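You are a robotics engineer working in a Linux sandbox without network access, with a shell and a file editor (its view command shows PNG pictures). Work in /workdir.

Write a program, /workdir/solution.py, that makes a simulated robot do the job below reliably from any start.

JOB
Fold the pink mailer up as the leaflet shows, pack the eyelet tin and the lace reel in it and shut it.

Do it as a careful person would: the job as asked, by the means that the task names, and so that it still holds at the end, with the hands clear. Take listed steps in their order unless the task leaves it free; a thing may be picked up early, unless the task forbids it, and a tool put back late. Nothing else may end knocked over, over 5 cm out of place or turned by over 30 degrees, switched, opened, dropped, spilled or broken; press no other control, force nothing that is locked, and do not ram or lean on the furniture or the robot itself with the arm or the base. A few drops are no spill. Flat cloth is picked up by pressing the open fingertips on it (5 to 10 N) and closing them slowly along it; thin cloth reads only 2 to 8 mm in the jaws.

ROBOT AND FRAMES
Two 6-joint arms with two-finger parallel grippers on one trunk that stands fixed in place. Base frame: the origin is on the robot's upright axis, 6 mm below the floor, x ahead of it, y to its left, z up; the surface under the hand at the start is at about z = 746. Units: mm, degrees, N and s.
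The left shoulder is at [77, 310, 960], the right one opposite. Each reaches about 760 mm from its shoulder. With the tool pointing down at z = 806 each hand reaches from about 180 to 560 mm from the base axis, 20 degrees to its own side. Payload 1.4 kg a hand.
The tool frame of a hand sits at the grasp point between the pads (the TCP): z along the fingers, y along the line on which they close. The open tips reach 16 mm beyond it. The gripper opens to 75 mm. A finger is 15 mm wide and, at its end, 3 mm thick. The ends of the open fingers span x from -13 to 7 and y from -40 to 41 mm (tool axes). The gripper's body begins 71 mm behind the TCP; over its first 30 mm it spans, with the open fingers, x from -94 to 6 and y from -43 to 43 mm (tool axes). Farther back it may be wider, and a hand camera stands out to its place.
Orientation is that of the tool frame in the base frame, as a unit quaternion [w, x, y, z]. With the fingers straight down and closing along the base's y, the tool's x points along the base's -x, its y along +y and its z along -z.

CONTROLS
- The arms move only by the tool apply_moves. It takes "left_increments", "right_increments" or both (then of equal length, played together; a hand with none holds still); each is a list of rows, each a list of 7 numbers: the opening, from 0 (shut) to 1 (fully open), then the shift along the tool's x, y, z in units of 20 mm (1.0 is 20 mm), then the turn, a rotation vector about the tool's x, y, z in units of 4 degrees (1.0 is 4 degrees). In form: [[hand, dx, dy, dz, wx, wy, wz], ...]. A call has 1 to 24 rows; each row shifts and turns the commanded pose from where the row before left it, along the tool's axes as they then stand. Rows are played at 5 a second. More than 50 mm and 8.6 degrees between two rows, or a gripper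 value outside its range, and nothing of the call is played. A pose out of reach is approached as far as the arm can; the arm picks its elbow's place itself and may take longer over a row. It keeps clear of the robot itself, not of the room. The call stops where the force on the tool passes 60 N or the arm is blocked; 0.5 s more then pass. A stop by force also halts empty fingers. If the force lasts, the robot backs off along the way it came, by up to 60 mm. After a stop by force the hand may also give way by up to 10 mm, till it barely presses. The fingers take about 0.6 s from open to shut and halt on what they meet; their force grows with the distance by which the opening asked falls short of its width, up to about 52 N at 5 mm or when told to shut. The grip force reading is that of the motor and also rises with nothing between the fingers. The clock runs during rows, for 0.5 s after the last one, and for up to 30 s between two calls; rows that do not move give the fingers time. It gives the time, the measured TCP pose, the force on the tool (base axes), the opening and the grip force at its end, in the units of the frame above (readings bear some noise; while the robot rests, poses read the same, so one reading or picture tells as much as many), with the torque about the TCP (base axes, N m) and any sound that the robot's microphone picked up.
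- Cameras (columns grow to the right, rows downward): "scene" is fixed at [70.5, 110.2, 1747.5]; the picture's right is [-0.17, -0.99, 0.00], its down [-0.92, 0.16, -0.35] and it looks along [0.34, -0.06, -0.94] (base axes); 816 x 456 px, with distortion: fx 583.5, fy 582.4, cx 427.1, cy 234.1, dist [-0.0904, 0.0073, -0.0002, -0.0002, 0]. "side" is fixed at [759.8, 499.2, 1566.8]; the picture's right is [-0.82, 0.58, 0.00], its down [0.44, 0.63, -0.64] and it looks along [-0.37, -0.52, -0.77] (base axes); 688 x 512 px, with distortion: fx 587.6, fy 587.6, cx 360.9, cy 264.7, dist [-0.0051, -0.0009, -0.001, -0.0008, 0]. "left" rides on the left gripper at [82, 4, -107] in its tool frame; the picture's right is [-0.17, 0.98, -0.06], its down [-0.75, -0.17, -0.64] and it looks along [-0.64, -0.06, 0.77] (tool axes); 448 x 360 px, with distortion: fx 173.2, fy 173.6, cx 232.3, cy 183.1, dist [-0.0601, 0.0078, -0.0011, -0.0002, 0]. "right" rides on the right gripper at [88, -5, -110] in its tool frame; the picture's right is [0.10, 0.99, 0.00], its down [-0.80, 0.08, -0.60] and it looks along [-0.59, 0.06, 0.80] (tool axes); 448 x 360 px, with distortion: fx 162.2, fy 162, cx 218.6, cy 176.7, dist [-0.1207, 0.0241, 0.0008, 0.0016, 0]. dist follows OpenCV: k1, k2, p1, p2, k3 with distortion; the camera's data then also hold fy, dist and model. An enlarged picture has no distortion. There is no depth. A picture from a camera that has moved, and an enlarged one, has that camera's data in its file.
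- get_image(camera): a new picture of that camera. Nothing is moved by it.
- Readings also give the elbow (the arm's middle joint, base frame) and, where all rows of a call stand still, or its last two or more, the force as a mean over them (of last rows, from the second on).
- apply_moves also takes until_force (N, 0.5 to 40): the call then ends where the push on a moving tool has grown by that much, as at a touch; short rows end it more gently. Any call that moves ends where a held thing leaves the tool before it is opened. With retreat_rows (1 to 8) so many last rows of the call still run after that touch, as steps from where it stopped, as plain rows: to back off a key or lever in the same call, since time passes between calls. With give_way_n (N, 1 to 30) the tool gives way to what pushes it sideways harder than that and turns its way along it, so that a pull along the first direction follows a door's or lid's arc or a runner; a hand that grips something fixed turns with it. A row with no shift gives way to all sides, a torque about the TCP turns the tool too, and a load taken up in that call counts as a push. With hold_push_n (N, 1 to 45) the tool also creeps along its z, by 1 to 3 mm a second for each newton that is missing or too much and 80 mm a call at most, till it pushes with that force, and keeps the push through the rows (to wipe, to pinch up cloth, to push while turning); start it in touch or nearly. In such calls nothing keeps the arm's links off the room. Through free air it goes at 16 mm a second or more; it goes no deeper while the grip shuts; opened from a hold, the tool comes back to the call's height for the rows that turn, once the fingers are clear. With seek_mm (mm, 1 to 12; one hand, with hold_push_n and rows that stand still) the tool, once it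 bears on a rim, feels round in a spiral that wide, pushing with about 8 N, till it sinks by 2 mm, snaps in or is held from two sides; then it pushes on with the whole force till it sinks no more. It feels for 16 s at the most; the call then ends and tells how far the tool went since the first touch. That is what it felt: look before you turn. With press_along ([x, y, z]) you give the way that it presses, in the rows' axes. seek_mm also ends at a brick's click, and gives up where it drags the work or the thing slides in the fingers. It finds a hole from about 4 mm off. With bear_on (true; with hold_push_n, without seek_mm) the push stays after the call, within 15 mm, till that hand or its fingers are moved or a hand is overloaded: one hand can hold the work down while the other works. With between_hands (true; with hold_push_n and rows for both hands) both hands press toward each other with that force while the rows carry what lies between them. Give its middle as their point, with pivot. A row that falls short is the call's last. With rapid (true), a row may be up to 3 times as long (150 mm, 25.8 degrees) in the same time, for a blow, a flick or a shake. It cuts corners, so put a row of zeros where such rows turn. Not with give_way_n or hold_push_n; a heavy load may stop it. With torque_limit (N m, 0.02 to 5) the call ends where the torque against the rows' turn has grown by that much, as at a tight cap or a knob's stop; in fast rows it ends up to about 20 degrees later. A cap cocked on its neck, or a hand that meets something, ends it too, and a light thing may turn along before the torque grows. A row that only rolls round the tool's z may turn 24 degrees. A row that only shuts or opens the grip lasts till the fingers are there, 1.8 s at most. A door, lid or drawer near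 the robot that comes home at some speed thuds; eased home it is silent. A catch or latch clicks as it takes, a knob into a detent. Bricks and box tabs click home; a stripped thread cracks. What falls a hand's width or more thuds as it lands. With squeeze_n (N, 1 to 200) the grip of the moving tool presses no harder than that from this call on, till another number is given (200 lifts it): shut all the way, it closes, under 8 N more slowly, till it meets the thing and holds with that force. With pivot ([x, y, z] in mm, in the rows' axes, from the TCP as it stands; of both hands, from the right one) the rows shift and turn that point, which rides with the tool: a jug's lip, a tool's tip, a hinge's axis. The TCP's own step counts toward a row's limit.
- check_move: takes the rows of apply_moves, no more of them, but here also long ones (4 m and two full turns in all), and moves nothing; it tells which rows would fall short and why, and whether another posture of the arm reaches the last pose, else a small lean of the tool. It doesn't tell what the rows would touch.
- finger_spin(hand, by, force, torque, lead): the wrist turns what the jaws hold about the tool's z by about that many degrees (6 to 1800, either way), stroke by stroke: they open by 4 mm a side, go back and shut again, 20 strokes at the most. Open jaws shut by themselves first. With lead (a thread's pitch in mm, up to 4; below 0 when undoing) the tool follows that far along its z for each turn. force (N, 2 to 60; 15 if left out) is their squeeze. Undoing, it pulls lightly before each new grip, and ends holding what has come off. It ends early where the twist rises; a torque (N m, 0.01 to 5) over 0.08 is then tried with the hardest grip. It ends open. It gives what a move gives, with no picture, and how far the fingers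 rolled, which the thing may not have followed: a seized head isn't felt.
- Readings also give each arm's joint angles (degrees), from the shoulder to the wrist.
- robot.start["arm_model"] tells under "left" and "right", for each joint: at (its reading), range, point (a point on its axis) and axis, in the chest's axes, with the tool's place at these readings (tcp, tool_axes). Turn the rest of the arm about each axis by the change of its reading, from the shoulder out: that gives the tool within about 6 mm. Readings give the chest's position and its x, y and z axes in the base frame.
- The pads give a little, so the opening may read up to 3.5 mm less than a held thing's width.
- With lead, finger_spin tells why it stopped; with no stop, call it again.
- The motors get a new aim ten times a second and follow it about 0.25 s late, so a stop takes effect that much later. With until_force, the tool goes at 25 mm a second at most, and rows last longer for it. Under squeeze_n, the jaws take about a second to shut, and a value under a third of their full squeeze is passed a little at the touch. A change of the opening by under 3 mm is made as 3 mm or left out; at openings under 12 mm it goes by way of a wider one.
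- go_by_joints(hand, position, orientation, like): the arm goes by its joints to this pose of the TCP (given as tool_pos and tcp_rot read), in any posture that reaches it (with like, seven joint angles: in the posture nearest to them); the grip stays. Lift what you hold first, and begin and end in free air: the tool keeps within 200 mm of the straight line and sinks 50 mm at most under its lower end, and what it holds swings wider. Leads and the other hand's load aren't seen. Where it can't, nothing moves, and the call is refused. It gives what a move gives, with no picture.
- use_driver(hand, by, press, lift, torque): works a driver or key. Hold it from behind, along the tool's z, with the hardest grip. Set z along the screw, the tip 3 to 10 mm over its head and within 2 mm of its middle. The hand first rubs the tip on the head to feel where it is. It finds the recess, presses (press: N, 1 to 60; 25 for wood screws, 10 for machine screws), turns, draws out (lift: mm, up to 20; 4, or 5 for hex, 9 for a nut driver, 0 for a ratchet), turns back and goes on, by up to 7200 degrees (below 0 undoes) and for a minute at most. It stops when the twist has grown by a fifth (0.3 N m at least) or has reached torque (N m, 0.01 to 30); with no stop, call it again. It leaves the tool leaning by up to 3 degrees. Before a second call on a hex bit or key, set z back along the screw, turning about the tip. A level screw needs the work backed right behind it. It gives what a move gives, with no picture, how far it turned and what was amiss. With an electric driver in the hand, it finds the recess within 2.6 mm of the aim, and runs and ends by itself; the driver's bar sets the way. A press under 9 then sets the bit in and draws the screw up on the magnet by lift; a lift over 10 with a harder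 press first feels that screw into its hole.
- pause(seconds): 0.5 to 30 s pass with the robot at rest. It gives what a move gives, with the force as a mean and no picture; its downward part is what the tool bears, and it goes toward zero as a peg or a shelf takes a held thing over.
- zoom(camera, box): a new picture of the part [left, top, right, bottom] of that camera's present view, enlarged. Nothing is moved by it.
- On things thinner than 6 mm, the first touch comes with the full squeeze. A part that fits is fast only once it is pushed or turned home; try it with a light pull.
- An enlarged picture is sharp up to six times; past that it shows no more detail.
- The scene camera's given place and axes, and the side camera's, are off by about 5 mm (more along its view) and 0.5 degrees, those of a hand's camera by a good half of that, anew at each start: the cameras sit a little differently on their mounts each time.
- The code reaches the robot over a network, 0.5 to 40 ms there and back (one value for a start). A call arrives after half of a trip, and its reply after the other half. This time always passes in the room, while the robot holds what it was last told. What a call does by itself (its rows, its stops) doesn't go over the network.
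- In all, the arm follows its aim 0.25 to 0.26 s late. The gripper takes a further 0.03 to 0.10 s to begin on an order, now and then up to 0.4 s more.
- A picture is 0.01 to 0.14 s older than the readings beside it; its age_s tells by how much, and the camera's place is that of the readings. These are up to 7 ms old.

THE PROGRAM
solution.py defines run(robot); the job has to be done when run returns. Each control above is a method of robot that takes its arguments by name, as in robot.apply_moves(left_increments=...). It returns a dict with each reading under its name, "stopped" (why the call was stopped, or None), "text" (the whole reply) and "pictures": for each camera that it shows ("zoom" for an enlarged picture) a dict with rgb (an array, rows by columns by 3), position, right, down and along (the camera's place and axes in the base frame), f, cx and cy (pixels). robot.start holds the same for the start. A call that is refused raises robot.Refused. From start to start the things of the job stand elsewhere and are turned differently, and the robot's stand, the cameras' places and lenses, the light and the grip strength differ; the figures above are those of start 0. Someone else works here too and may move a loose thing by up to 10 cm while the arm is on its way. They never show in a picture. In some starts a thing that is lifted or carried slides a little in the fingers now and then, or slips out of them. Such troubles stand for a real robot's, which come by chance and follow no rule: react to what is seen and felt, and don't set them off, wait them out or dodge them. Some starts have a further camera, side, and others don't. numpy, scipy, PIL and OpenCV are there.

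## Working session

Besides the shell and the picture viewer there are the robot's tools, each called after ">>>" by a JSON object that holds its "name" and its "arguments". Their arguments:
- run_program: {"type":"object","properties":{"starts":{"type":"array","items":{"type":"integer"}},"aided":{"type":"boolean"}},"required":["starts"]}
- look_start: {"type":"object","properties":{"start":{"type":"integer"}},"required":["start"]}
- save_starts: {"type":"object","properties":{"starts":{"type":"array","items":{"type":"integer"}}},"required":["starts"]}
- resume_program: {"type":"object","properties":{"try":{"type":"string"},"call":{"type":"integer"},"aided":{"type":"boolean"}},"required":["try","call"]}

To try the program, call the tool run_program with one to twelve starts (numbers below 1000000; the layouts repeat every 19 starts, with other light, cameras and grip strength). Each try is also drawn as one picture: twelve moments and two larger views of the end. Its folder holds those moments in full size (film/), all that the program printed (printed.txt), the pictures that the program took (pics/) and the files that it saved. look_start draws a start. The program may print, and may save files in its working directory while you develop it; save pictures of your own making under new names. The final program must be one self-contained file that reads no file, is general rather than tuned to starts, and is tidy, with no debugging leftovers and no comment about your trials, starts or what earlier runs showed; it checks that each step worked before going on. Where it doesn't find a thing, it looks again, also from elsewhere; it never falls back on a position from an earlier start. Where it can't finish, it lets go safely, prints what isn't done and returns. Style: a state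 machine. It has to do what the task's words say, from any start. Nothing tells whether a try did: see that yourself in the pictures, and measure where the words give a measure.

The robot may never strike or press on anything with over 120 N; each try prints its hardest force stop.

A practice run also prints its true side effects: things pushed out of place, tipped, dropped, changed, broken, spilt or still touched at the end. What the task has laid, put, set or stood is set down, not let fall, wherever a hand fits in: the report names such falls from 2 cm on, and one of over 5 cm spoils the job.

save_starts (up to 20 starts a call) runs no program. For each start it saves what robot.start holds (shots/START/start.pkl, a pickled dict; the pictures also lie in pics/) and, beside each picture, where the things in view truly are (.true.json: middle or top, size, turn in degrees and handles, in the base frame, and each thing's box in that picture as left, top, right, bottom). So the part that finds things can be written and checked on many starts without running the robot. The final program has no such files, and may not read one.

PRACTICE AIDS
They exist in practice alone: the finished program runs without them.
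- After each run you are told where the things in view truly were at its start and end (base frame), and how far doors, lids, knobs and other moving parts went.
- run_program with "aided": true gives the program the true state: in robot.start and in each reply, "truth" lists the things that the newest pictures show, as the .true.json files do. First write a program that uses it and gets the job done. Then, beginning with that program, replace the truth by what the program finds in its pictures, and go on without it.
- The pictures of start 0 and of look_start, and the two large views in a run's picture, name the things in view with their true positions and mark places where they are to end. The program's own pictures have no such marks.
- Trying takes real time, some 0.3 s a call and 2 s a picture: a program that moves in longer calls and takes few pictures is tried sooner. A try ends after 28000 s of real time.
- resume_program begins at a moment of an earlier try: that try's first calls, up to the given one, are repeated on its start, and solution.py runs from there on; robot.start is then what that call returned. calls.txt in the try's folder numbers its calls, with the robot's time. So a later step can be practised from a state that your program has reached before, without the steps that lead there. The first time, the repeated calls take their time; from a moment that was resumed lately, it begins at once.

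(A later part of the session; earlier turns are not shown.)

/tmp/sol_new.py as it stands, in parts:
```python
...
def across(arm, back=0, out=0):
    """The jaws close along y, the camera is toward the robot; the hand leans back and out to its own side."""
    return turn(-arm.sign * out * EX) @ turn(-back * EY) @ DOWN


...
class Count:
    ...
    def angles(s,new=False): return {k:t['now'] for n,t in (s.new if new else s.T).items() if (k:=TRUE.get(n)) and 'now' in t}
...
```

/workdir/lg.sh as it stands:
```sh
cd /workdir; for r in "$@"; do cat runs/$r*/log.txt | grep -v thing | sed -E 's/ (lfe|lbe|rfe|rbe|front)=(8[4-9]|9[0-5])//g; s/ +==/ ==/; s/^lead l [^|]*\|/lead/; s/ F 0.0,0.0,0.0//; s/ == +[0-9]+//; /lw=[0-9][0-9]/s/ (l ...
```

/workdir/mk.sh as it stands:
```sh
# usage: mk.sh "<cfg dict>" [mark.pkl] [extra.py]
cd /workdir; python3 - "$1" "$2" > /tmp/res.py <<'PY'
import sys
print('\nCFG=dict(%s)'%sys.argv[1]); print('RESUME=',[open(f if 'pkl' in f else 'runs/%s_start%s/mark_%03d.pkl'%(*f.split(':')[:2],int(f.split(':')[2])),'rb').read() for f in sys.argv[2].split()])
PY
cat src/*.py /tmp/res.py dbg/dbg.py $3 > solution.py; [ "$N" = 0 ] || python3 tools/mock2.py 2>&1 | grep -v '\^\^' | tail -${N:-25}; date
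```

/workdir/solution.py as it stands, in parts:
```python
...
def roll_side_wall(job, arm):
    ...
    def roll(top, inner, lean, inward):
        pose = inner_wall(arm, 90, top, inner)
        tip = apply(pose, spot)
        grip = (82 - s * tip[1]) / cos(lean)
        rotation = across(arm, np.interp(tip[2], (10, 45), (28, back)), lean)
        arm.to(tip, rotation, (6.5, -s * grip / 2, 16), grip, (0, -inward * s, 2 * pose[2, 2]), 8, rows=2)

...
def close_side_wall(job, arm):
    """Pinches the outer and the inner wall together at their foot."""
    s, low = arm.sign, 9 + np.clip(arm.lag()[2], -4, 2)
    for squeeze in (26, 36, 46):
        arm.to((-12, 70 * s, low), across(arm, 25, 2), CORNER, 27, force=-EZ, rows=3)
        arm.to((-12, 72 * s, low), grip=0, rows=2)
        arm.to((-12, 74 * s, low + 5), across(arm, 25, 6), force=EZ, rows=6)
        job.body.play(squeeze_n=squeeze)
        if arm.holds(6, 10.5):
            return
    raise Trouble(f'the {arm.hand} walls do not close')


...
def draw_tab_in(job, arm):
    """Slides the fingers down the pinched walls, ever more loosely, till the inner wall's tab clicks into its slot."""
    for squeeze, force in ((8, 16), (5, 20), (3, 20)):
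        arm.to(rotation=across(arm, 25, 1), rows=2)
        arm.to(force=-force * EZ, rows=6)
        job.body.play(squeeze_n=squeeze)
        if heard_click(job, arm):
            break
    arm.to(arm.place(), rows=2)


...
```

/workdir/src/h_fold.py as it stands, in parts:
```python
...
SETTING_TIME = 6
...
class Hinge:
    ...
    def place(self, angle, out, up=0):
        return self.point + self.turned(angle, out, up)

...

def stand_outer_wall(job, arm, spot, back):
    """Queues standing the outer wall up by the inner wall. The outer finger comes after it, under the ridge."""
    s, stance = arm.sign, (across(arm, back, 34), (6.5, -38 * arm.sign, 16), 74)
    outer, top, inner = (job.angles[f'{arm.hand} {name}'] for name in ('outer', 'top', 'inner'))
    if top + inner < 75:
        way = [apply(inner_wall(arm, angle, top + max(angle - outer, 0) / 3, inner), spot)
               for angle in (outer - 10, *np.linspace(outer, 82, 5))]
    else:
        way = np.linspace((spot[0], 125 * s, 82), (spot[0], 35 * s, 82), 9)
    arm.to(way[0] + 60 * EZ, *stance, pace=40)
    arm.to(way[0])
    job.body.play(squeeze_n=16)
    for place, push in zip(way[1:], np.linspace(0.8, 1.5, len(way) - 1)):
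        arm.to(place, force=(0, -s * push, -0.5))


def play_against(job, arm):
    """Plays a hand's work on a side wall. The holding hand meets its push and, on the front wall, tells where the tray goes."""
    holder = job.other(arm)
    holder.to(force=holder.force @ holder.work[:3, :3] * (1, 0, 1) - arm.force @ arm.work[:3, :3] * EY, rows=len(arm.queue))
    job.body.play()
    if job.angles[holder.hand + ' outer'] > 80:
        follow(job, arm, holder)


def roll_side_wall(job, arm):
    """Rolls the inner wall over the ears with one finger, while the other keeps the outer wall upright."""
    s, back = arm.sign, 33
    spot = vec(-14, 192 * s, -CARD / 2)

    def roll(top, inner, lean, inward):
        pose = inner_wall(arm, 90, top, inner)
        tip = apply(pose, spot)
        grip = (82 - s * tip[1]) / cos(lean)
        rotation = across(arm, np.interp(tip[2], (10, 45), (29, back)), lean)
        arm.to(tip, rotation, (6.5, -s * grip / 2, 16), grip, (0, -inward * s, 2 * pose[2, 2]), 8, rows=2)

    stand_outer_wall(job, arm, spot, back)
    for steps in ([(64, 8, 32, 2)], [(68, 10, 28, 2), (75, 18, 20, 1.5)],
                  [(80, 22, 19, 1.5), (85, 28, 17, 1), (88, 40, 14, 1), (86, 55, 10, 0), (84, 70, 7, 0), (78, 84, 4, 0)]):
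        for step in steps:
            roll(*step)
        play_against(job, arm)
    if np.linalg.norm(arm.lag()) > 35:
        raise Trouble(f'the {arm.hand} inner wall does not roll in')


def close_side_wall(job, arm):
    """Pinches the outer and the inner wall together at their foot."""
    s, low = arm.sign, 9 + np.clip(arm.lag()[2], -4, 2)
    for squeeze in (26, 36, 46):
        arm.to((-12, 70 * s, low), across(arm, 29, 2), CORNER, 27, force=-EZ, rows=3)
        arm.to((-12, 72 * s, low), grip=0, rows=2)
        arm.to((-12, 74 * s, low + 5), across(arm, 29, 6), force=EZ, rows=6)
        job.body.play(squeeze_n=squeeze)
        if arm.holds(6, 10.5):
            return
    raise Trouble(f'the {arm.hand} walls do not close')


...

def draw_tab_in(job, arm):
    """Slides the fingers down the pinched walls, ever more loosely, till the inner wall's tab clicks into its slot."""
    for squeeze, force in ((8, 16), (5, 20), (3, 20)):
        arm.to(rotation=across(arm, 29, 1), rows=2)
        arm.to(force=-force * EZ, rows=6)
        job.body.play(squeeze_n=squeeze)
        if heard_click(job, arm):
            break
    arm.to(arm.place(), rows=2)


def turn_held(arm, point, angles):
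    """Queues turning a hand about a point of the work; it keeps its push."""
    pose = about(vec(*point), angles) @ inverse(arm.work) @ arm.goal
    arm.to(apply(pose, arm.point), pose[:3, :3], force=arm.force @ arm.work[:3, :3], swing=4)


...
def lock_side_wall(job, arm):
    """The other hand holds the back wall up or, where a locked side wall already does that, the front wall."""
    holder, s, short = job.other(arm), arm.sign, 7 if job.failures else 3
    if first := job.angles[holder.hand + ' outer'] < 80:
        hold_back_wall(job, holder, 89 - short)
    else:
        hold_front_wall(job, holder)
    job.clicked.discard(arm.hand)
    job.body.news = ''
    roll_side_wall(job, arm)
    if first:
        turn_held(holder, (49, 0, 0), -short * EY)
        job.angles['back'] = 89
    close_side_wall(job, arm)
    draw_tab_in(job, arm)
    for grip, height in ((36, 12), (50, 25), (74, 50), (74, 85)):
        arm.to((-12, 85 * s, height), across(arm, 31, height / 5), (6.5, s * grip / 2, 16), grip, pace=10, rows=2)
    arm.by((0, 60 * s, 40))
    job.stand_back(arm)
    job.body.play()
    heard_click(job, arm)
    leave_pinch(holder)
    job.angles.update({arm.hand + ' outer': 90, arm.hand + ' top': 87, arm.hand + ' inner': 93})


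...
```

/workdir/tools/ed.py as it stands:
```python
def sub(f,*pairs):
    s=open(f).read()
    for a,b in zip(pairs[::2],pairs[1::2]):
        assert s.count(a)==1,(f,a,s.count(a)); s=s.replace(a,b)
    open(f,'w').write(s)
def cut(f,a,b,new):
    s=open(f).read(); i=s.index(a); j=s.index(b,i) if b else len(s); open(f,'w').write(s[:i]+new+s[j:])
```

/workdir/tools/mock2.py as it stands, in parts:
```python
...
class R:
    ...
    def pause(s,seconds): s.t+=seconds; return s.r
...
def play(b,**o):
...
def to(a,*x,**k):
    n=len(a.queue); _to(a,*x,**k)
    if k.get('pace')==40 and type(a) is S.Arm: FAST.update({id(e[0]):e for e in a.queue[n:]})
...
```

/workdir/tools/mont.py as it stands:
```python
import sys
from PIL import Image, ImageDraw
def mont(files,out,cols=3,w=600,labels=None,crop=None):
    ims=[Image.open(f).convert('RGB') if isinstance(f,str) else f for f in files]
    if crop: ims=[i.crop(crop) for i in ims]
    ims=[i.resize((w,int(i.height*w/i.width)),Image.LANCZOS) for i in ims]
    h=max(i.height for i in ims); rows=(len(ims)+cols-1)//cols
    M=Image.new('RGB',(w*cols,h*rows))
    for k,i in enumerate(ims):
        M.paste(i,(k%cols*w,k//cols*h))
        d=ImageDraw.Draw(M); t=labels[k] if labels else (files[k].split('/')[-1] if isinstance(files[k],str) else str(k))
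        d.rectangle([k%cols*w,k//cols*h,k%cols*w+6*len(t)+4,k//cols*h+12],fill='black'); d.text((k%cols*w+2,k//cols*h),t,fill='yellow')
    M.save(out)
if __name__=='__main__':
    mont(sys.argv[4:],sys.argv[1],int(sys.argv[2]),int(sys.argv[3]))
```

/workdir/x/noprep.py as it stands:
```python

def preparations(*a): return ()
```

```bash
cd /workdir && sh lg.sh 113 114 | grep -v '^pinch\|^take\|^hold\|^swing'
```

```text
MARK 465 lock the left inner wall t=901
  see 480 (387,-32,-3) back=89 lw=2 rw=24 TRUE rfe=98 rbe=75 rw=0 POSE [-0. -2.  0.] -1 tilt 1
stand_ou l -14,124,92 off 1,3,3 w74 | r 30,-82,42 off 0,-2,1 F -0.8,0.0,-0.6 w3 | [-0. -2.  0.] -1  back=85 lid=4 lo=48 lt=53 rfe=98 rbe=75
play_aga l -14,29,80 off -4,1,-3 F -0.0,-2.0,-1.9 w63 | r 30,-82,42 off -1,2,1 F -0.8,2.0,-0.6 w3 | [-3.  0.  1.] 1 1 front=83 lfe=102 lo=89 lt=74 li=4 rfe=98 rbe=77
play_aga l -14,26,62 off -4,1,-2 F -0.0,-1.5,-2.0 w61 | r 30,-82,42 off -1,2,1 F -0.8,1.5,-0.6 w3 | [-3.  0.  1.] 2 1 front=83 back=84 lfe=102 lo=90 lt=89 li=6 rfe=98 rbe=77
play_aga l -14,56,19 off 4,-3,4 F 0.0,0.0,-0.6 w26 | r 30,-82,42 off 1,-0,1 F -0.8,-0.0,-0.6 w3 | [-1. -2.  0.] 0  front=83 back=84 lo=89 lt=92 li=65 rfe=98 rbe=76
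close_si l -12,74,10 off 4,-1,2 F 0.0,0.0,1.0 w11 | r 28,-82,41 off 1,-1,2 F -0.8,-0.0,-0.6 w2 | [-0. -2.  0.] 0  back=87 lo=90 lt=70 li=109 rfe=98 rbe=75
close_si l -12,74,10 off 2,6,-2 F 0.0,0.0,1.0 w9 | [-2.  4.  1.] 0 1 back=87 lo=90 lt=70 li=110 rfe=98 rbe=74
  TEXT 499 ['heard: click']
draw_tab l -12,74,10 off -4,6,-6 F 0.0,0.0,-16.0 w9 | [-3.  3.  0.] 0  back=87 lo=90 lt=80 li=100 rfe=98 rbe=74
lock_sid l 17,231,130 off -0,0,4 w74 | [7. 9. 0.] -7 1 back=88 lid=4 flap=37 li=99 rfe=98 rbe=67
  see 509 (402,-34,-2) back=85 lo=88 lt=97 li=95 TRUE rbe=82
MARK 509 end t=940
MARK 416 lock the right inner wall t=888
stand_ou r -14,-125,82 off -0,-0,1 w74 | [-0.  4.  3.] 0 2 back=88 lo=90 lt=86 li=93 ro=51 rt=28 ri=75
play_aga l -52,40,41 off -2,3,-3 F 0.0,-2.0,-8.0 w3 | r -14,-29,80 off -1,-2,-3 F -0.0,2.0,-1.9 w63 | [-1.  4.  3.] 0 3 back=88 lo=90 lt=86 li=93 ro=81 rt=28 ri=75
play_aga l -52,40,41 off -3,3,-3 F 0.0,-1.5,-8.0 w3 | r -14,-26,62 off -1,-2,-2 F -0.0,1.5,-2.0 w60 | [-1.  4.  3.] 0 3 back=88 lo=90 lt=86 li=93 ro=84 rt=29 ri=77
play_aga l -52,40,41 off -3,4,-3 F 0.0,-0.0,-8.0 w3 | r -14,-56,19 off -1,2,1 F 0.0,0.0,-0.6 w27 | [-1.  4.  2.] 0 2 back=88 lo=90 lt=86 li=93 ro=88 rt=48 ri=109
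close_si r -12,-74,13 off -2,-3,-3 F 0.0,0.0,1.0 w9 | [-3.  2.  2.] 0 2 back=88 lo=90 lt=86 li=93 ro=90 rt=60 ri=120
draw_tab r -12,-74,13 off -12,-3,-7 F 0.0,0.0,-16.0 w9 | [-5.  1.  1.] -1 1 back=88 lo=90 lt=86 li=93 ro=90 rt=64 ri=116
draw_tab r -12,-74,13 off -13,-2,-8 F 0.0,0.0,-20.0 w9 | [-6.  1.  1.] -1  back=88 lo=90 lt=86 li=93 ro=90 rt=64 ri=116
draw_tab r -12,-74,13 off -13,-2,-8 F 0.0,0.0,-20.0 w9 | [-6.  1.  1.] -1  back=88 lo=90 lt=86 li=93 ro=90 rt=64 ri=116
lock_sid r 16,-231,130 off -3,2,1 w74 | [-6.  2.  3.] 0 3 back=88 lo=90 lt=86 li=93 rt=28 ri=75
  see 458 (396,-9,3) back=85 rbe=109 ro=52 rt=37 ri=43 TRUE lw=-1 rw=-1
MARK 458 end t=928
```

```bash
cd /workdir && python3 - <<'E'
exec(open('tools/ed.py').read())
sub('src/h_fold.py',
"(10, 45), (29, back)","(10, 45), (28, back)",
"across(arm, 29, 2)","across(arm, 25, 2)",
"across(arm, 29, 6)","across(arm, 25, 6)",
"across(arm, 29, 1)","across(arm, 25, 1)",
"across(arm, 31, height / 5)","across(arm, 25 + height / 12, height / 5)",
"""def roll_side_wall(job, arm):""",
'''def crease_ridge(job, arm, back):
    """Bends the wall's top anew where it has come unbent: one finger props the outer wall, the other rocks over the ridge."""
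    s = arm.sign

    def prop(height, lean, grip, down, rows):
        arm.to((-14, 79 * s, height), across(arm, back, lean), (6.5, s * grip / 2, 16), grip, (0, -3 * s, -down), rows=rows)

    prop(54, 55, 74, 0, 4)
    prop(54, 55, 14, 3, 6)
    play_against(job, arm)
    prop(54, 55, 14, 14, 4)
    prop(54, 35, 12, 16, 8)
    play_against(job, arm)
    job.body.pause(SETTING_TIME)
    prop(54, 35, 12, 0, 3)
    prop(48, 35, 70, 0, 4)


def roll_side_wall(job, arm):''',
"""    stand_outer_wall(job, arm, spot, back)
""","""    stand_outer_wall(job, arm, spot, back)
    if job.angles[arm.hand + ' top'] + job.angles[arm.hand + ' inner'] >= 75:
        crease_ridge(job, arm, back)
""")
E
N=0 sh mk.sh "trace=['shut','lock'],once=['shut','lock'],cams=('own','other'),fresh=0" "105:23:459 105:27:574 105:56:385 105:56:397 105:56:416 100:26:465" x/noprep.py; python3 /tmp/lk.py | grep -v '^\[' | head -3; python3 tools/mock2.py runs/105_start56/mark_416.pkl | tail
```

```text
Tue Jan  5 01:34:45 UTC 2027
105_start56/mark_385 [410. -27. 733.] front=88 back=87 lid=4 flap=4 lfe=100 lbe=93 lw=8 lo=89 lt=77 li=13 rfe=103 rbe=99 rw=8 ro=52 rt=51 ri=8
-60 [-32, -22, -13, -4, 5, 10, 10, 10, 10, 10, 10]
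0 [-29, -20, -11, -2, 7, 10, 10, 10, 10, 10, 10]
lock the right inner wall
  warn lock_side_wall:1567 hold_front_wall:1328 {'l left inner': -1}
  warn lock_side_wall:1567 hold_front_wall:1330 pinch:1101 {'l front': 1}
  warn lock_side_wall:1570 roll_side_wall:1503 crease_ridge:1480 play_against:1466 {'r right top': 1, 'r right inner': 1}
  warn lock_side_wall:1570 roll_side_wall:1503 crease_ridge:1483 play_against:1466 {'r chest': 2}
  warn lock_side_wall:1574 close_side_wall:1520 {'r right front ear': -1, 'r right back ear': 1}
end
mock time 49
```

>>> {"name": "resume_program", "arguments": {"try": "105_start56", "call": 416, "aided": true}}

```text
start 56: the program ran to its end; ended at 914 s after 26 calls; force stops 0; side effects: none; picture: runs/115_start56/film.png
truly, at the start (base frame, mm): pink mailer middle [304.0, 71.0, 734.0], turned -125.0 degrees; eyelet tin middle [524.0, 195.0, 742.0], turned -126.0 degrees; pink mailer inside top [307.0, 69.0, 736.0], turned -125.0 degrees; lace reel middle [372.0, -297.0, 742.0], turned 16.0 degrees; pink mailer left front ear middle [295.0, 195.0, 734.0], turned to -0.0 degrees (shut 90.0, open 0.0); pink mailer right wall top middle [221.0, -45.0, 734.0], turned to -0.0 degrees (shut 90.0, open 0.0); pink mailer right back ear middle [312.0, -52.0, 734.0], turned to 0.0 degrees (shut 90.0, open 0.0); pink mailer right inner wall middle [202.0, -72.0, 734.0], turned to -0.0 degrees (shut 90.0, open 0.0); pink mailer right outer wall middle [241.0, -18.0, 734.0], turned to -0.0 degrees (shut 90.0, open 0.0); pink mailer left outer wall middle [366.0, 161.0, 734.0], turned to -0.0 degrees (shut 90.0, open 0.0); pink mailer front wall middle [239.0, 117.0, 734.0], turned to 0.0 degrees (shut 90.0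, open 0.0); pink mailer left wall top middle [386.0, 188.0, 734.0], turned to -0.0 degrees (shut 90.0, open 0.0); pink mailer right lid wing middle [381.0, -92.0, 734.0], turned to 0.0 degrees (shut 90.0, open 0.0); pink mailer left inner wall middle [405.0, 215.0, 734.0], turned to -0.0 degrees (shut 90.0, open 0.0); pink mailer left back ear middle [423.0, 105.0, 734.0], turned to 0.0 degrees (shut 90.0, open 0.0); pink mailer right front ear middle [184.0, 38.0, 734.0], turned to -0.0 degrees (shut 90.0, open 0.0)
truly, at the end (base frame, mm): pink mailer middle [389.0, -1.0, 734.0], turned -87.0 degrees; eyelet tin middle [524.0, 195.0, 742.0], turned -126.0 degrees; pink mailer inside top [393.0, -1.0, 736.0], turned -87.0 degrees; lace reel middle [510.0, -296.0, 742.0], turned 15.0 degrees; book page middle [388.0, 314.0, 747.0], turned -105.0 degrees; pink mailer left lid wing middle [438.0, 91.0, 842.0], turned to -1.2 degrees (shut 90.0, open 0.0); pink mailer right wall top middle [396.0, -118.0, 786.0], turned to 27.6 degrees (shut 90.0, open 0.0); pink mailer right lid wing middle [448.0, -87.0, 842.0], turned to -0.8 degrees (shut 90.0, open 0.0); pink mailer right inner wall middle [395.0, -92.0, 802.0], turned to 75.1 degrees (shut 90.0, open 0.0); board rest middle [343.0, 326.0, 738.0], turned -105.0 degrees; pink mailer left wall top middle [385.0, 74.0, 796.0], turned to 86.5 degrees (shut 90.0, open 0.0); pink mailer right outer wall middle [395.0, -98.0, 758.0], turned to 51.5 degrees (shut 90.0, open 0.0); thumb nut middle [544.0, 310.0, 739.0], turned 60.0 degrees; pink mailer left outer wall middle [385.0, 77.0, 765.0], turned to 89.5 degrees (shut 90.0, open 0.0); pink mailer right back ear middle [422.0, -74.0, 764.0], turned to 90.6 degrees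 (shut 90.0, open 0.0); book page middle [298.0, 338.0, 747.0], turned -105.0 degrees
truly, parts that move: pink mailer left front ear turns from 90 (shut) to 0 (open) degrees: -0 at the start, -0 to -0 on the way, -0 at the end; pink mailer right wall top turns from 90 (shut) to 0 (open) degrees: -0 at the start, -0 to 27.8 on the way, 27.6 at the end; pink mailer right back ear turns from 90 (shut) to 0 (open) degrees: 0 at the start, 0 to 90.6 on the way, 90.6 at the end; pink mailer right inner wall turns from 90 (shut) to 0 (open) degrees: -0 at the start, -0 to 75.3 on the way, 75.1 at the end; pink mailer right outer wall turns from 90 (shut) to 0 (open) degrees: -0 at the start, -0 to 75.3 on the way, 51.5 at the end; pink mailer left outer wall turns from 90 (shut) to 0 (open) degrees: -0 at the start, -0 to 89.5 on the way, 89.5 at the end; pink mailer front wall turns from 90 (shut) to 0 (open) degrees: 0 at the start, 0 to 89.3 on the way, 89.3 at the end; pink mailer left wall top turns from 90 (shut) to 0 (open) degrees: -0 at the start, -0 to 86.5 on the way, 86.5 at the end
```

```bash
cd /workdir && sh lg.sh 115 | grep -v '^pinch\|^take\|^hold\|^swing' | sed 's/back=.*li=9.//'
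```

```text
MARK 416 lock the right inner wall t=888
stand_ou r -14,-125,82 off -0,1,1 w74 | [-2.  3.  2.] 0 2  ro=51 rt=28 ri=75
play_aga l -52,40,41 off -4,4,-4 F 0.0,-3.0,-8.0 w3 | r -14,-79,54 off -10,3,-8 F -0.0,3.0,-3.0 w48 | [-3.  4.  3.] 0 3  ro=75 rt=28 ri=75
lock the right inner wall: the right hand would come too near the chest
TROUBLE 2.7 47.7 [('lock_side_wall', 'roll_side_wall(job, arm)'), ('roll_side_wall', 'crease_ridge(job, arm, back)'), ('crease_ridge', 'prop(54, 35, 12, 16, 8)'), ('prop', 'arm.to((-14, 79 * s, height), across(arm, back,
let_go r -40,-138,149 off -3,3,1 w74 | [-4.  4.  3.] 0 3  ro=52 rt=28 ri=75
let_go l -59,97,148 off -2,2,-0 w30 | [-6.  4.  0.] 0  lo=90 lt=86 li=93 ro=52 rt=28 ri=75
  see 442 (398,-8,2) back=84 rbe=109 ro=52 rt=76 ri=-8 TRUE lw=-1 POSE [-1.  3.  0.] 0 tilt 0 MATCH 0.79
MARK 442 end t=914
```

```bash
cd /workdir && ls runs/115_start56/pics/*.png | xargs -n1 basename | tr '\n' ' '; sed -n '425,434p' runs/115_start56/calls.txt | cut -c1-200
```

```text
469_right.png 471_left.png 472_right.png 474_left.png 475_right.png 477_left.png 478_right.png 480_right.png 481_left.png 483_left.png 484_right.png 486_right.png 487_left.png 489_left.png 490_right.png 492_zoom.png 493_zoom.png 494_left.png 495_right.png 425 898.0 s get_image
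426 900.4 s apply_moves
427 900.4 s get_image
428 900.4 s get_image
429 904.8 s apply_moves
430 904.8 s get_image
431 904.8 s get_image
432 908.0 s apply_moves
433 908.0 s get_image
434 908.0 s get_image
```

```bash
cd /workdir && P=runs/115_start56/pics; python3 tools/mont.py v/m.png 2 560 $P/480_right.png $P/481_left.png
```

```text
(no output)
```

View /workdir/v/m.png

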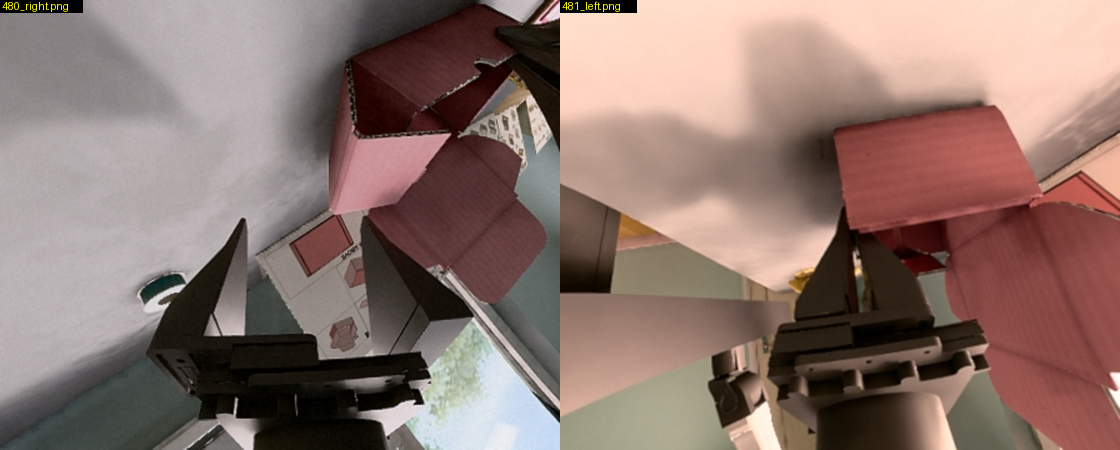

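```bash
cd /workdir && P=runs/115_start56/pics; python3 tools/mont.py v/m.png 1 640 $P/484_right.png
```

```text
(no output)
```

View /workdir/v/m.png

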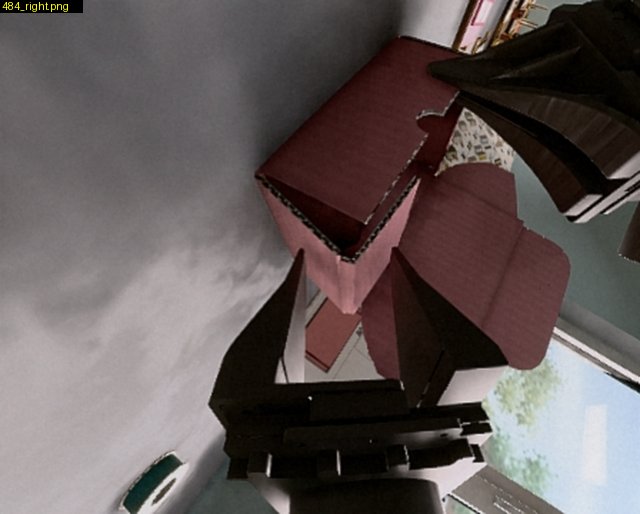

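```bash
cd /workdir && python3 - <<'E'
exec(open('tools/ed.py').read())
sub('src/h_fold.py',
"def crease_ridge(job, arm, back):","def crease_ridge(job, arm):",
"        crease_ridge(job, arm, back)","        crease_ridge(job, arm)",
"(-14, 79 * s, height), across(arm, back, lean)","(-10, 79 * s, height), across(arm, 22, lean)",
"""    prop(54, 55, 74, 0, 4)
    prop(54, 55, 14, 3, 6)
    play_against(job, arm)
    prop(54, 55, 14, 14, 4)
    prop(54, 35, 12, 16, 8)
    play_against(job, arm)
""","""    for grip in range(74, 21, -13):
        prop(52, 55, grip, 0, 2)
    play_against(job, arm, squeeze_n=200)
    prop(54, 55, 14, 3, 4)
    prop(54, 55, 14, 14, 4)
    prop(54, 35, 12, 16, 8)
    play_against(job, arm, squeeze_n=16)
""",
"def play_against(job, arm):","def play_against(job, arm, **options):",
"""rows=len(arm.queue))
    job.body.play()
    if job.angles[holder""","""rows=len(arm.queue))
    job.body.play(**options)
    if job.angles[holder""")
E
N=0 sh mk.sh "trace=['shut','lock'],once=['shut','lock'],cams=('own','other'),fresh=0" "105:23:459 105:27:574 105:56:385 105:56:397 105:56:416 100:26:465" x/noprep.py; python3 tools/mock2.py runs/105_start56/mark_416.pkl | grep -i 'chest\|troub'
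```

```text
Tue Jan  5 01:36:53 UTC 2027
```

>>> {"name": "resume_program", "arguments": {"try": "105_start56", "call": 416, "aided": true}}

```text
start 56: the program ran to its end; ended at 942 s after 48 calls; force stops 0; side effects: none; picture: runs/116_start56/film.png
truly, at the start (base frame, mm): pink mailer middle [304.0, 71.0, 734.0], turned -125.0 degrees; eyelet tin middle [524.0, 195.0, 742.0], turned -126.0 degrees; pink mailer inside top [307.0, 69.0, 736.0], turned -125.0 degrees; lace reel middle [372.0, -297.0, 742.0], turned 16.0 degrees; pink mailer left front ear middle [295.0, 195.0, 734.0], turned to -0.0 degrees (shut 90.0, open 0.0); pink mailer right wall top middle [221.0, -45.0, 734.0], turned to -0.0 degrees (shut 90.0, open 0.0); pink mailer right back ear middle [312.0, -52.0, 734.0], turned to 0.0 degrees (shut 90.0, open 0.0); pink mailer right inner wall middle [202.0, -72.0, 734.0], turned to -0.0 degrees (shut 90.0, open 0.0); pink mailer right outer wall middle [241.0, -18.0, 734.0], turned to -0.0 degrees (shut 90.0, open 0.0); pink mailer left outer wall middle [366.0, 161.0, 734.0], turned to -0.0 degrees (shut 90.0, open 0.0); pink mailer front wall middle [239.0, 117.0, 734.0], turned to 0.0 degrees (shut 90.0, open 0.0); pink mailer left wall top middle [386.0, 188.0, 734.0], turned to -0.0 degrees (shut 90.0, open 0.0); pink mailer right lid wing middle [381.0, -92.0, 734.0], turned to 0.0 degrees (shut 90.0, open 0.0); pink mailer left inner wall middle [405.0, 215.0, 734.0], turned to -0.0 degrees (shut 90.0, open 0.0); pink mailer left back ear middle [423.0, 105.0, 734.0], turned to 0.0 degrees (shut 90.0, open 0.0); pink mailer right front ear middle [184.0, 38.0, 734.0], turned to -0.0 degrees (shut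 90.0, open 0.0)
truly, at the end (base frame, mm): pink mailer middle [387.0, 2.0, 734.0], turned -88.0 degrees; eyelet tin middle [524.0, 195.0, 742.0], turned -126.0 degrees; pink mailer inside top [391.0, 2.0, 736.0], turned -88.0 degrees; lace reel middle [510.0, -296.0, 742.0], turned 15.0 degrees; pink mailer left lid wing middle [438.0, 93.0, 842.0], turned to -1.2 degrees (shut 90.0, open 0.0); book page middle [388.0, 314.0, 747.0], turned -105.0 degrees; pink mailer right wall top middle [391.0, -115.0, 786.0], turned to 27.8 degrees (shut 90.0, open 0.0); pink mailer right lid wing middle [443.0, -85.0, 842.0], turned to -0.8 degrees (shut 90.0, open 0.0); pink mailer right inner wall middle [390.0, -89.0, 802.0], turned to 75.3 degrees (shut 90.0, open 0.0); board rest middle [343.0, 326.0, 738.0], turned -105.0 degrees; pink mailer left wall top middle [384.0, 77.0, 796.0], turned to 86.5 degrees (shut 90.0, open 0.0); pink mailer right outer wall middle [390.0, -95.0, 758.0], turned to 51.6 degrees (shut 90.0, open 0.0); thumb nut middle [544.0, 310.0, 739.0], turned 60.0 degrees; pink mailer left outer wall middle [384.0, 81.0, 765.0], turned to 89.5 degrees (shut 90.0, open 0.0); pink mailer left inner wall middle [385.0, 73.0, 766.0], turned to 92.8 degrees (shut 90.0, open 0.0); book page middle [298.0, 338.0, 747.0], turned -105.0 degrees
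truly, parts that move: pink mailer left front ear turns from 90 (shut) to 0 (open) degrees: -0 at the start, -0 to 89.4 on the way, 89.4 at the end; pink mailer right wall top turns from 90 (shut) to 0 (open) degrees: -0 at the start, -0 to 63.9 on the way, 27.8 at the end; pink mailer right back ear turns from 90 (shut) to 0 (open) degrees: 0 at the start, 0 to 93.1 on the way, 89.7 at the end; pink mailer right inner wall turns from 90 (shut) to 0 (open) degrees: -0 at the start, -0 to 120.6 on the way, 75.3 at the end; pink mailer right outer wall turns from 90 (shut) to 0 (open) degrees: -0 at the start, -0 to 90.5 on the way, 51.6 at the end; pink mailer left outer wall turns from 90 (shut) to 0 (open) degrees: -0 at the start, -0 to 89.5 on the way, 89.5 at the end; pink mailer front wall turns from 90 (shut) to 0 (open) degrees: 0 at the start, 0 to 89.4 on the way, 89.4 at the end; pink mailer left wall top turns from 90 (shut) to 0 (open) degrees: -0 at the start, -0 to 86.5 on the way, 86.5 at the end
```

```bash
cd /workdir && sh lg.sh 116 | grep -v '^pinch\|^take\|^hold\|^swing' | sed 's/back=.*li=9.//'
```

```text
MARK 416 lock the right inner wall t=888
stand_ou r -14,-125,82 off -1,1,1 w74 | [-2.  4.  2.] 0 2  ro=51 rt=28 ri=75
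play_aga l -52,40,41 off -4,5,-4 F 0.0,-3.0,-8.0 w2 | r -10,-79,52 off -2,6,5 F -0.0,3.0,0.0 w22 | [-2.  7.  2.] 1 2  ro=90 rt=28 ri=75
play_aga l -52,40,41 off -4,5,-4 F 0.0,-3.0,-8.0 w3 | r -10,-79,54 off -0,-0,-4 F -0.0,3.0,-16.0 w12 | [-3.  7.  0.] 1   ro=90 rt=64 ri=97
play_aga l -52,40,41 off -4,6,-4 F 0.0,-2.0,-8.0 w3 | r -14,-29,80 off 0,-1,-3 F -0.0,2.0,-1.9 w63 | [-3.  7.  2.] 1 2  ro=85 rt=28 ri=76
play_aga l -52,40,41 off -4,6,-4 F 0.0,-1.5,-8.0 w3 | r -14,-26,62 off -2,-2,-2 F -0.0,1.5,-2.0 w59 | [-4.  6.  2.] 1 2  ro=85 rt=29 ri=76
play_aga l -52,40,41 off -4,6,-5 F 0.0,0.0,-8.0 w3 | r -14,-56,19 off -2,2,0 F 0.0,0.0,-0.6 w27 | [-4.  6.  1.] 1 1  ro=89 rt=48 ri=110
close_si r -12,-74,14 off -3,-3,-2 F 0.0,0.0,1.0 w9 | [-4.  5.  2.] 0 2  ro=90 rt=59 ri=121
draw_tab r -12,-74,14 off -11,-3,-6 F 0.0,0.0,-16.0 w9 | [-6.  4.  1.] -1   ro=90 rt=63 ri=116
draw_tab r -12,-74,14 off -12,-3,-8 F 0.0,0.0,-20.0 w9 | [-7.  4.  0.] -1   ro=90 rt=64 ri=116
draw_tab r -12,-74,14 off -12,-4,-8 F 0.0,0.0,-20.0 w9 | [-7.  4.  0.] -1   ro=90 rt=64 ri=116
lock_sid r 16,-231,130 off -3,-1,1 w74 | [-7.  5.  2.] 0 2  ro=52 rt=28 ri=75
  see 464 (396,-5,2) back=85 rbe=109 ro=52 rt=78 ri=-5 TRUE lw=-1 rw=-1 POSE [-1.  3.  0.] -0 tilt 0
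MARK 464 end t=942
```

```bash
cd /workdir && python3 - <<'E'
exec(open('tools/ed.py').read())
cut('src/h_fold.py',"def crease_ridge","def roll_side_wall","")
sub('src/h_fold.py',
"""    if job.angles[arm.hand + ' top'] + job.angles[arm.hand + ' inner'] >= 75:
        crease_ridge(job, arm)
""","",
"def play_against(job, arm, **options):","def play_against(job, arm):",
"job.body.play(**options)","job.body.play()",
"""def turn_held(""",'''def push_tab_in(job, arm):
    """Holds the walls loosely and leans the hand back till its palm bears on their top."""
    s, rotation = arm.sign, across(arm, 53, 1)
    arm.to((-12, 74 * s, 16), grip=13, rows=3)
    arm.to((31, 74 * s, 24), rotation, pace=6, swing=4)
    job.body.play(squeeze_n=200)
    arm.to(grip=0, rows=5)
    arm.to((31, 74 * s, 14), pace=3)
    arm.to(force=(2, 0, -16 - 4 * job.failures), rows=7)
    job.body.play(squeeze_n=5)
    arm.to(arm.place(), rows=3)


def turn_held(''',
"""    draw_tab_in(job, arm)
""","""    (push_tab_in if job.failures else draw_tab_in)(job, arm)
""")
E
N=0 sh mk.sh "trace=['shut','lock'],once=['shut','lock'],cams=('own','other'),fresh=0" "105:23:459 105:27:574 105:56:385 105:56:397 105:56:416 100:26:465"; python3 tools/mock2.py runs/105_start56/mark_416.pkl | cut -c1-200
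```

```text
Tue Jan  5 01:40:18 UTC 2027
  choose best_spot (440,-30,0) m=10 1s
shift the mailer
  choose shift_mailer ('left', None) m=10 0s
  warn shift_mailer:1832 slide_mailer:1809 hold_front_wall:1328 {'l left inner': -1}
  warn shift_mailer:1832 slide_mailer:1809 hold_front_wall:1330 pinch:1101 {'l front': 1}
  choose best_spot (440,-10,0) m=10 1s
lock the right inner wall
  warn lock_side_wall:1560 hold_front_wall:1328 {'l left inner': -1}
  warn lock_side_wall:1560 hold_front_wall:1330 pinch:1101 {'l front': -1}
  warn lock_side_wall:1563 roll_side_wall:1488 play_against:1466 {'r right top': 2, 'r right inner': 1}
  warn lock_side_wall:1567 close_side_wall:1500 {'r right front ear': -1, 'r right back ear': 1}
  warn lock_side_wall:1568 push_tab_in:1532 {'r low': -5}
end
mock time 52
```

>>> {"name": "resume_program", "arguments": {"try": "105_start56", "call": 416, "aided": true}}

```text
start 56: the program ran to its end; ended at 973 s after 57 calls; force stops 0; side effects: none; picture: runs/117_start56/film.png
truly, at the start (base frame, mm): pink mailer middle [304.0, 71.0, 734.0], turned -125.0 degrees; eyelet tin middle [524.0, 195.0, 742.0], turned -126.0 degrees; pink mailer inside top [307.0, 69.0, 736.0], turned -125.0 degrees; lace reel middle [372.0, -297.0, 742.0], turned 16.0 degrees; pink mailer left front ear middle [295.0, 195.0, 734.0], turned to -0.0 degrees (shut 90.0, open 0.0); pink mailer right wall top middle [221.0, -45.0, 734.0], turned to -0.0 degrees (shut 90.0, open 0.0); pink mailer right back ear middle [312.0, -52.0, 734.0], turned to 0.0 degrees (shut 90.0, open 0.0); pink mailer right inner wall middle [202.0, -72.0, 734.0], turned to -0.0 degrees (shut 90.0, open 0.0); pink mailer right outer wall middle [241.0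, -18.0, 734.0], turned to -0.0 degrees (shut 90.0, open 0.0); pink mailer left outer wall middle [366.0, 161.0, 734.0], turned to -0.0 degrees (shut 90.0, open 0.0); pink mailer front wall middle [239.0, 117.0, 734.0], turned to 0.0 degrees (shut 90.0, open 0.0); pink mailer left wall top middle [386.0, 188.0, 734.0], turned to -0.0 degrees (shut 90.0, open 0.0); pink mailer right lid wing middle [381.0, -92.0, 734.0], turned to 0.0 degrees (shut 90.0, open 0.0); pink mailer left inner wall middle [405.0, 215.0, 734.0], turned to -0.0 degrees (shut 90.0, open 0.0); pink mailer left back ear middle [423.0, 105.0, 734.0], turned to 0.0 degrees (shut 90.0, open 0.0); pink mailer right front ear middle [184.0, 38.0, 734.0], turned to -0.0 degrees (shut 90.0, open 0.0)
truly, at the end (base frame, mm): pink mailer middle [419.0, 7.0, 734.0], turned -90.0 degrees; eyelet tin middle [524.0, 195.0, 742.0], turned -126.0 degrees; pink mailer inside top [423.0, 7.0, 736.0], turned -90.0 degrees; lace reel middle [510.0, -296.0, 742.0], turned 15.0 degrees; book page middle [388.0, 314.0, 747.0], turned -105.0 degrees; pink mailer left lid wing middle [470.0, 96.0, 843.0], turned to -1.2 degrees (shut 90.0, open 0.0); pink mailer right lid wing middle [471.0, -82.0, 843.0], turned to -0.8 degrees (shut 90.0, open 0.0); pink mailer left wall top middle [419.0, 82.0, 796.0], turned to 86.5 degrees (shut 90.0, open 0.0); board rest middle [343.0, 326.0, 738.0], turned -105.0 degrees; pink mailer left outer wall middle [419.0, 85.0, 765.0], turned to 89.5 degrees (shut 90.0, open 0.0); pink mailer right wall top middle [420.0, -69.0, 796.0], turned to 79.8 degrees (shut 90.0, open 0.0); pink mailer left inner wall middle [419.0, 78.0, 766.0], turned to 92.8 degrees (shut 90.0, open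 0.0); thumb nut middle [544.0, 310.0, 739.0], turned 60.0 degrees; book page middle [298.0, 338.0, 747.0], turned -105.0 degrees; pink mailer right outer wall middle [420.0, -72.0, 765.0], turned to 89.7 degrees (shut 90.0, open 0.0); pink mailer right inner wall middle [420.0, -65.0, 767.0], turned to 99.4 degrees (shut 90.0, open 0.0)
truly, parts that move: pink mailer left front ear turns from 90 (shut) to 0 (open) degrees: -0 at the start, -0 to 89.4 on the way, 89.4 at the end; pink mailer right wall top turns from 90 (shut) to 0 (open) degrees: -0 at the start, -0 to 79.8 on the way, 79.8 at the end; pink mailer right back ear turns from 90 (shut) to 0 (open) degrees: 0 at the start, 0 to 90 on the way, 90 at the end; pink mailer right inner wall turns from 90 (shut) to 0 (open) degrees: -0 at the start, -0 to 120.6 on the way, 99.4 at the end; pink mailer right outer wall turns from 90 (shut) to 0 (open) degrees: -0 at the start, -0 to 90.4 on the way, 89.7 at the end; pink mailer left outer wall turns from 90 (shut) to 0 (open) degrees: -0 at the start, -0 to 89.5 on the way, 89.5 at the end; pink mailer front wall turns from 90 (shut) to 0 (open) degrees: 0 at the start, 0 to 89.8 on the way, 89.8 at the end; pink mailer left wall top turns from 90 (shut) to 0 (open) degrees: -0 at the start, -0 to 86.5 on the way, 86.5 at the end
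```

```bash
cd /workdir && sh lg.sh 117 | grep -v '^pinch\|^take\|^hold\|^swing' | sed 's/back=.*li=9.//' | tail -n 11
```

```text
stand_ou r -14,-125,82 off -1,2,1 w74 | [-5.  3.  2.] 0 2  ro=51 rt=28 ri=75
play_aga l -52,40,41 off -5,4,-5 F 0.0,-2.0,-8.0 w3 | r -14,-29,80 off -2,-2,-1 F -0.0,2.0,-1.9 w63 | [-5.  3.  2.] 0 2  ro=82 rt=28 ri=75
play_aga l -52,40,41 off -6,5,-6 F 0.0,-1.5,-8.0 w3 | r -14,-26,62 off -1,-2,-2 F -0.0,1.5,-2.0 w60 | [-6.  4.  2.] 0 2  ro=86 rt=28 ri=76
play_aga l -52,40,41 off -6,6,-6 F 0.0,-0.0,-8.0 w3 | r -14,-56,19 off 0,-2,1 F 0.0,0.0,-0.6 w24 | [-6.  4.  2.] 0 1  ro=89 rt=49 ri=111
close_si r -12,-74,13 off -1,-4,-1 F 0.0,0.0,1.0 w9 | [-5.  4.  2.] 0 2  ro=90 rt=59 ri=121
push_tab r 31,-74,24 off -9,1,-6 w13 | [-1.  7.  3.] 2 3  ro=90 rt=55 ri=120
push_tab r 31,-74,14 off -16,-1,-14 F 2.0,-0.0,-24.0 w9 | [-0.  8.  1.] 2 1  ro=90 rt=76 ri=104
  TEXT 465 ['heard: click']
lock_sid r -7,-230,130 off -2,-0,-1 w74 | [-3.  7.  3.] 1 3  ro=90 rt=80 ri=99
  see 473 (429,1,0) back=86 ro=89 rt=95 ri=11 TRUE rw=-1 POSE [-2.  2.  0.] -1 tilt 0
MARK 473 end t=972
```

```bash
cd /workdir; N=0 sh mk.sh ""; Q=1 python3 tools/mock2.py 3 | tail -n 8 | cut -c1-200
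```

```text
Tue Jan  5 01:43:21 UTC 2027
  warn pack:2052 carry_out:1925 {'l clutter': 1}
  choose pack_grasp right h-3 l35 w49 a0 m=10 0s
  choose best_spot (390,-30,0) m=10 0s
shift the mailer
  choose shift_mailer ('left', None) m=10 0s
end
left: [] 
mock time 783
```

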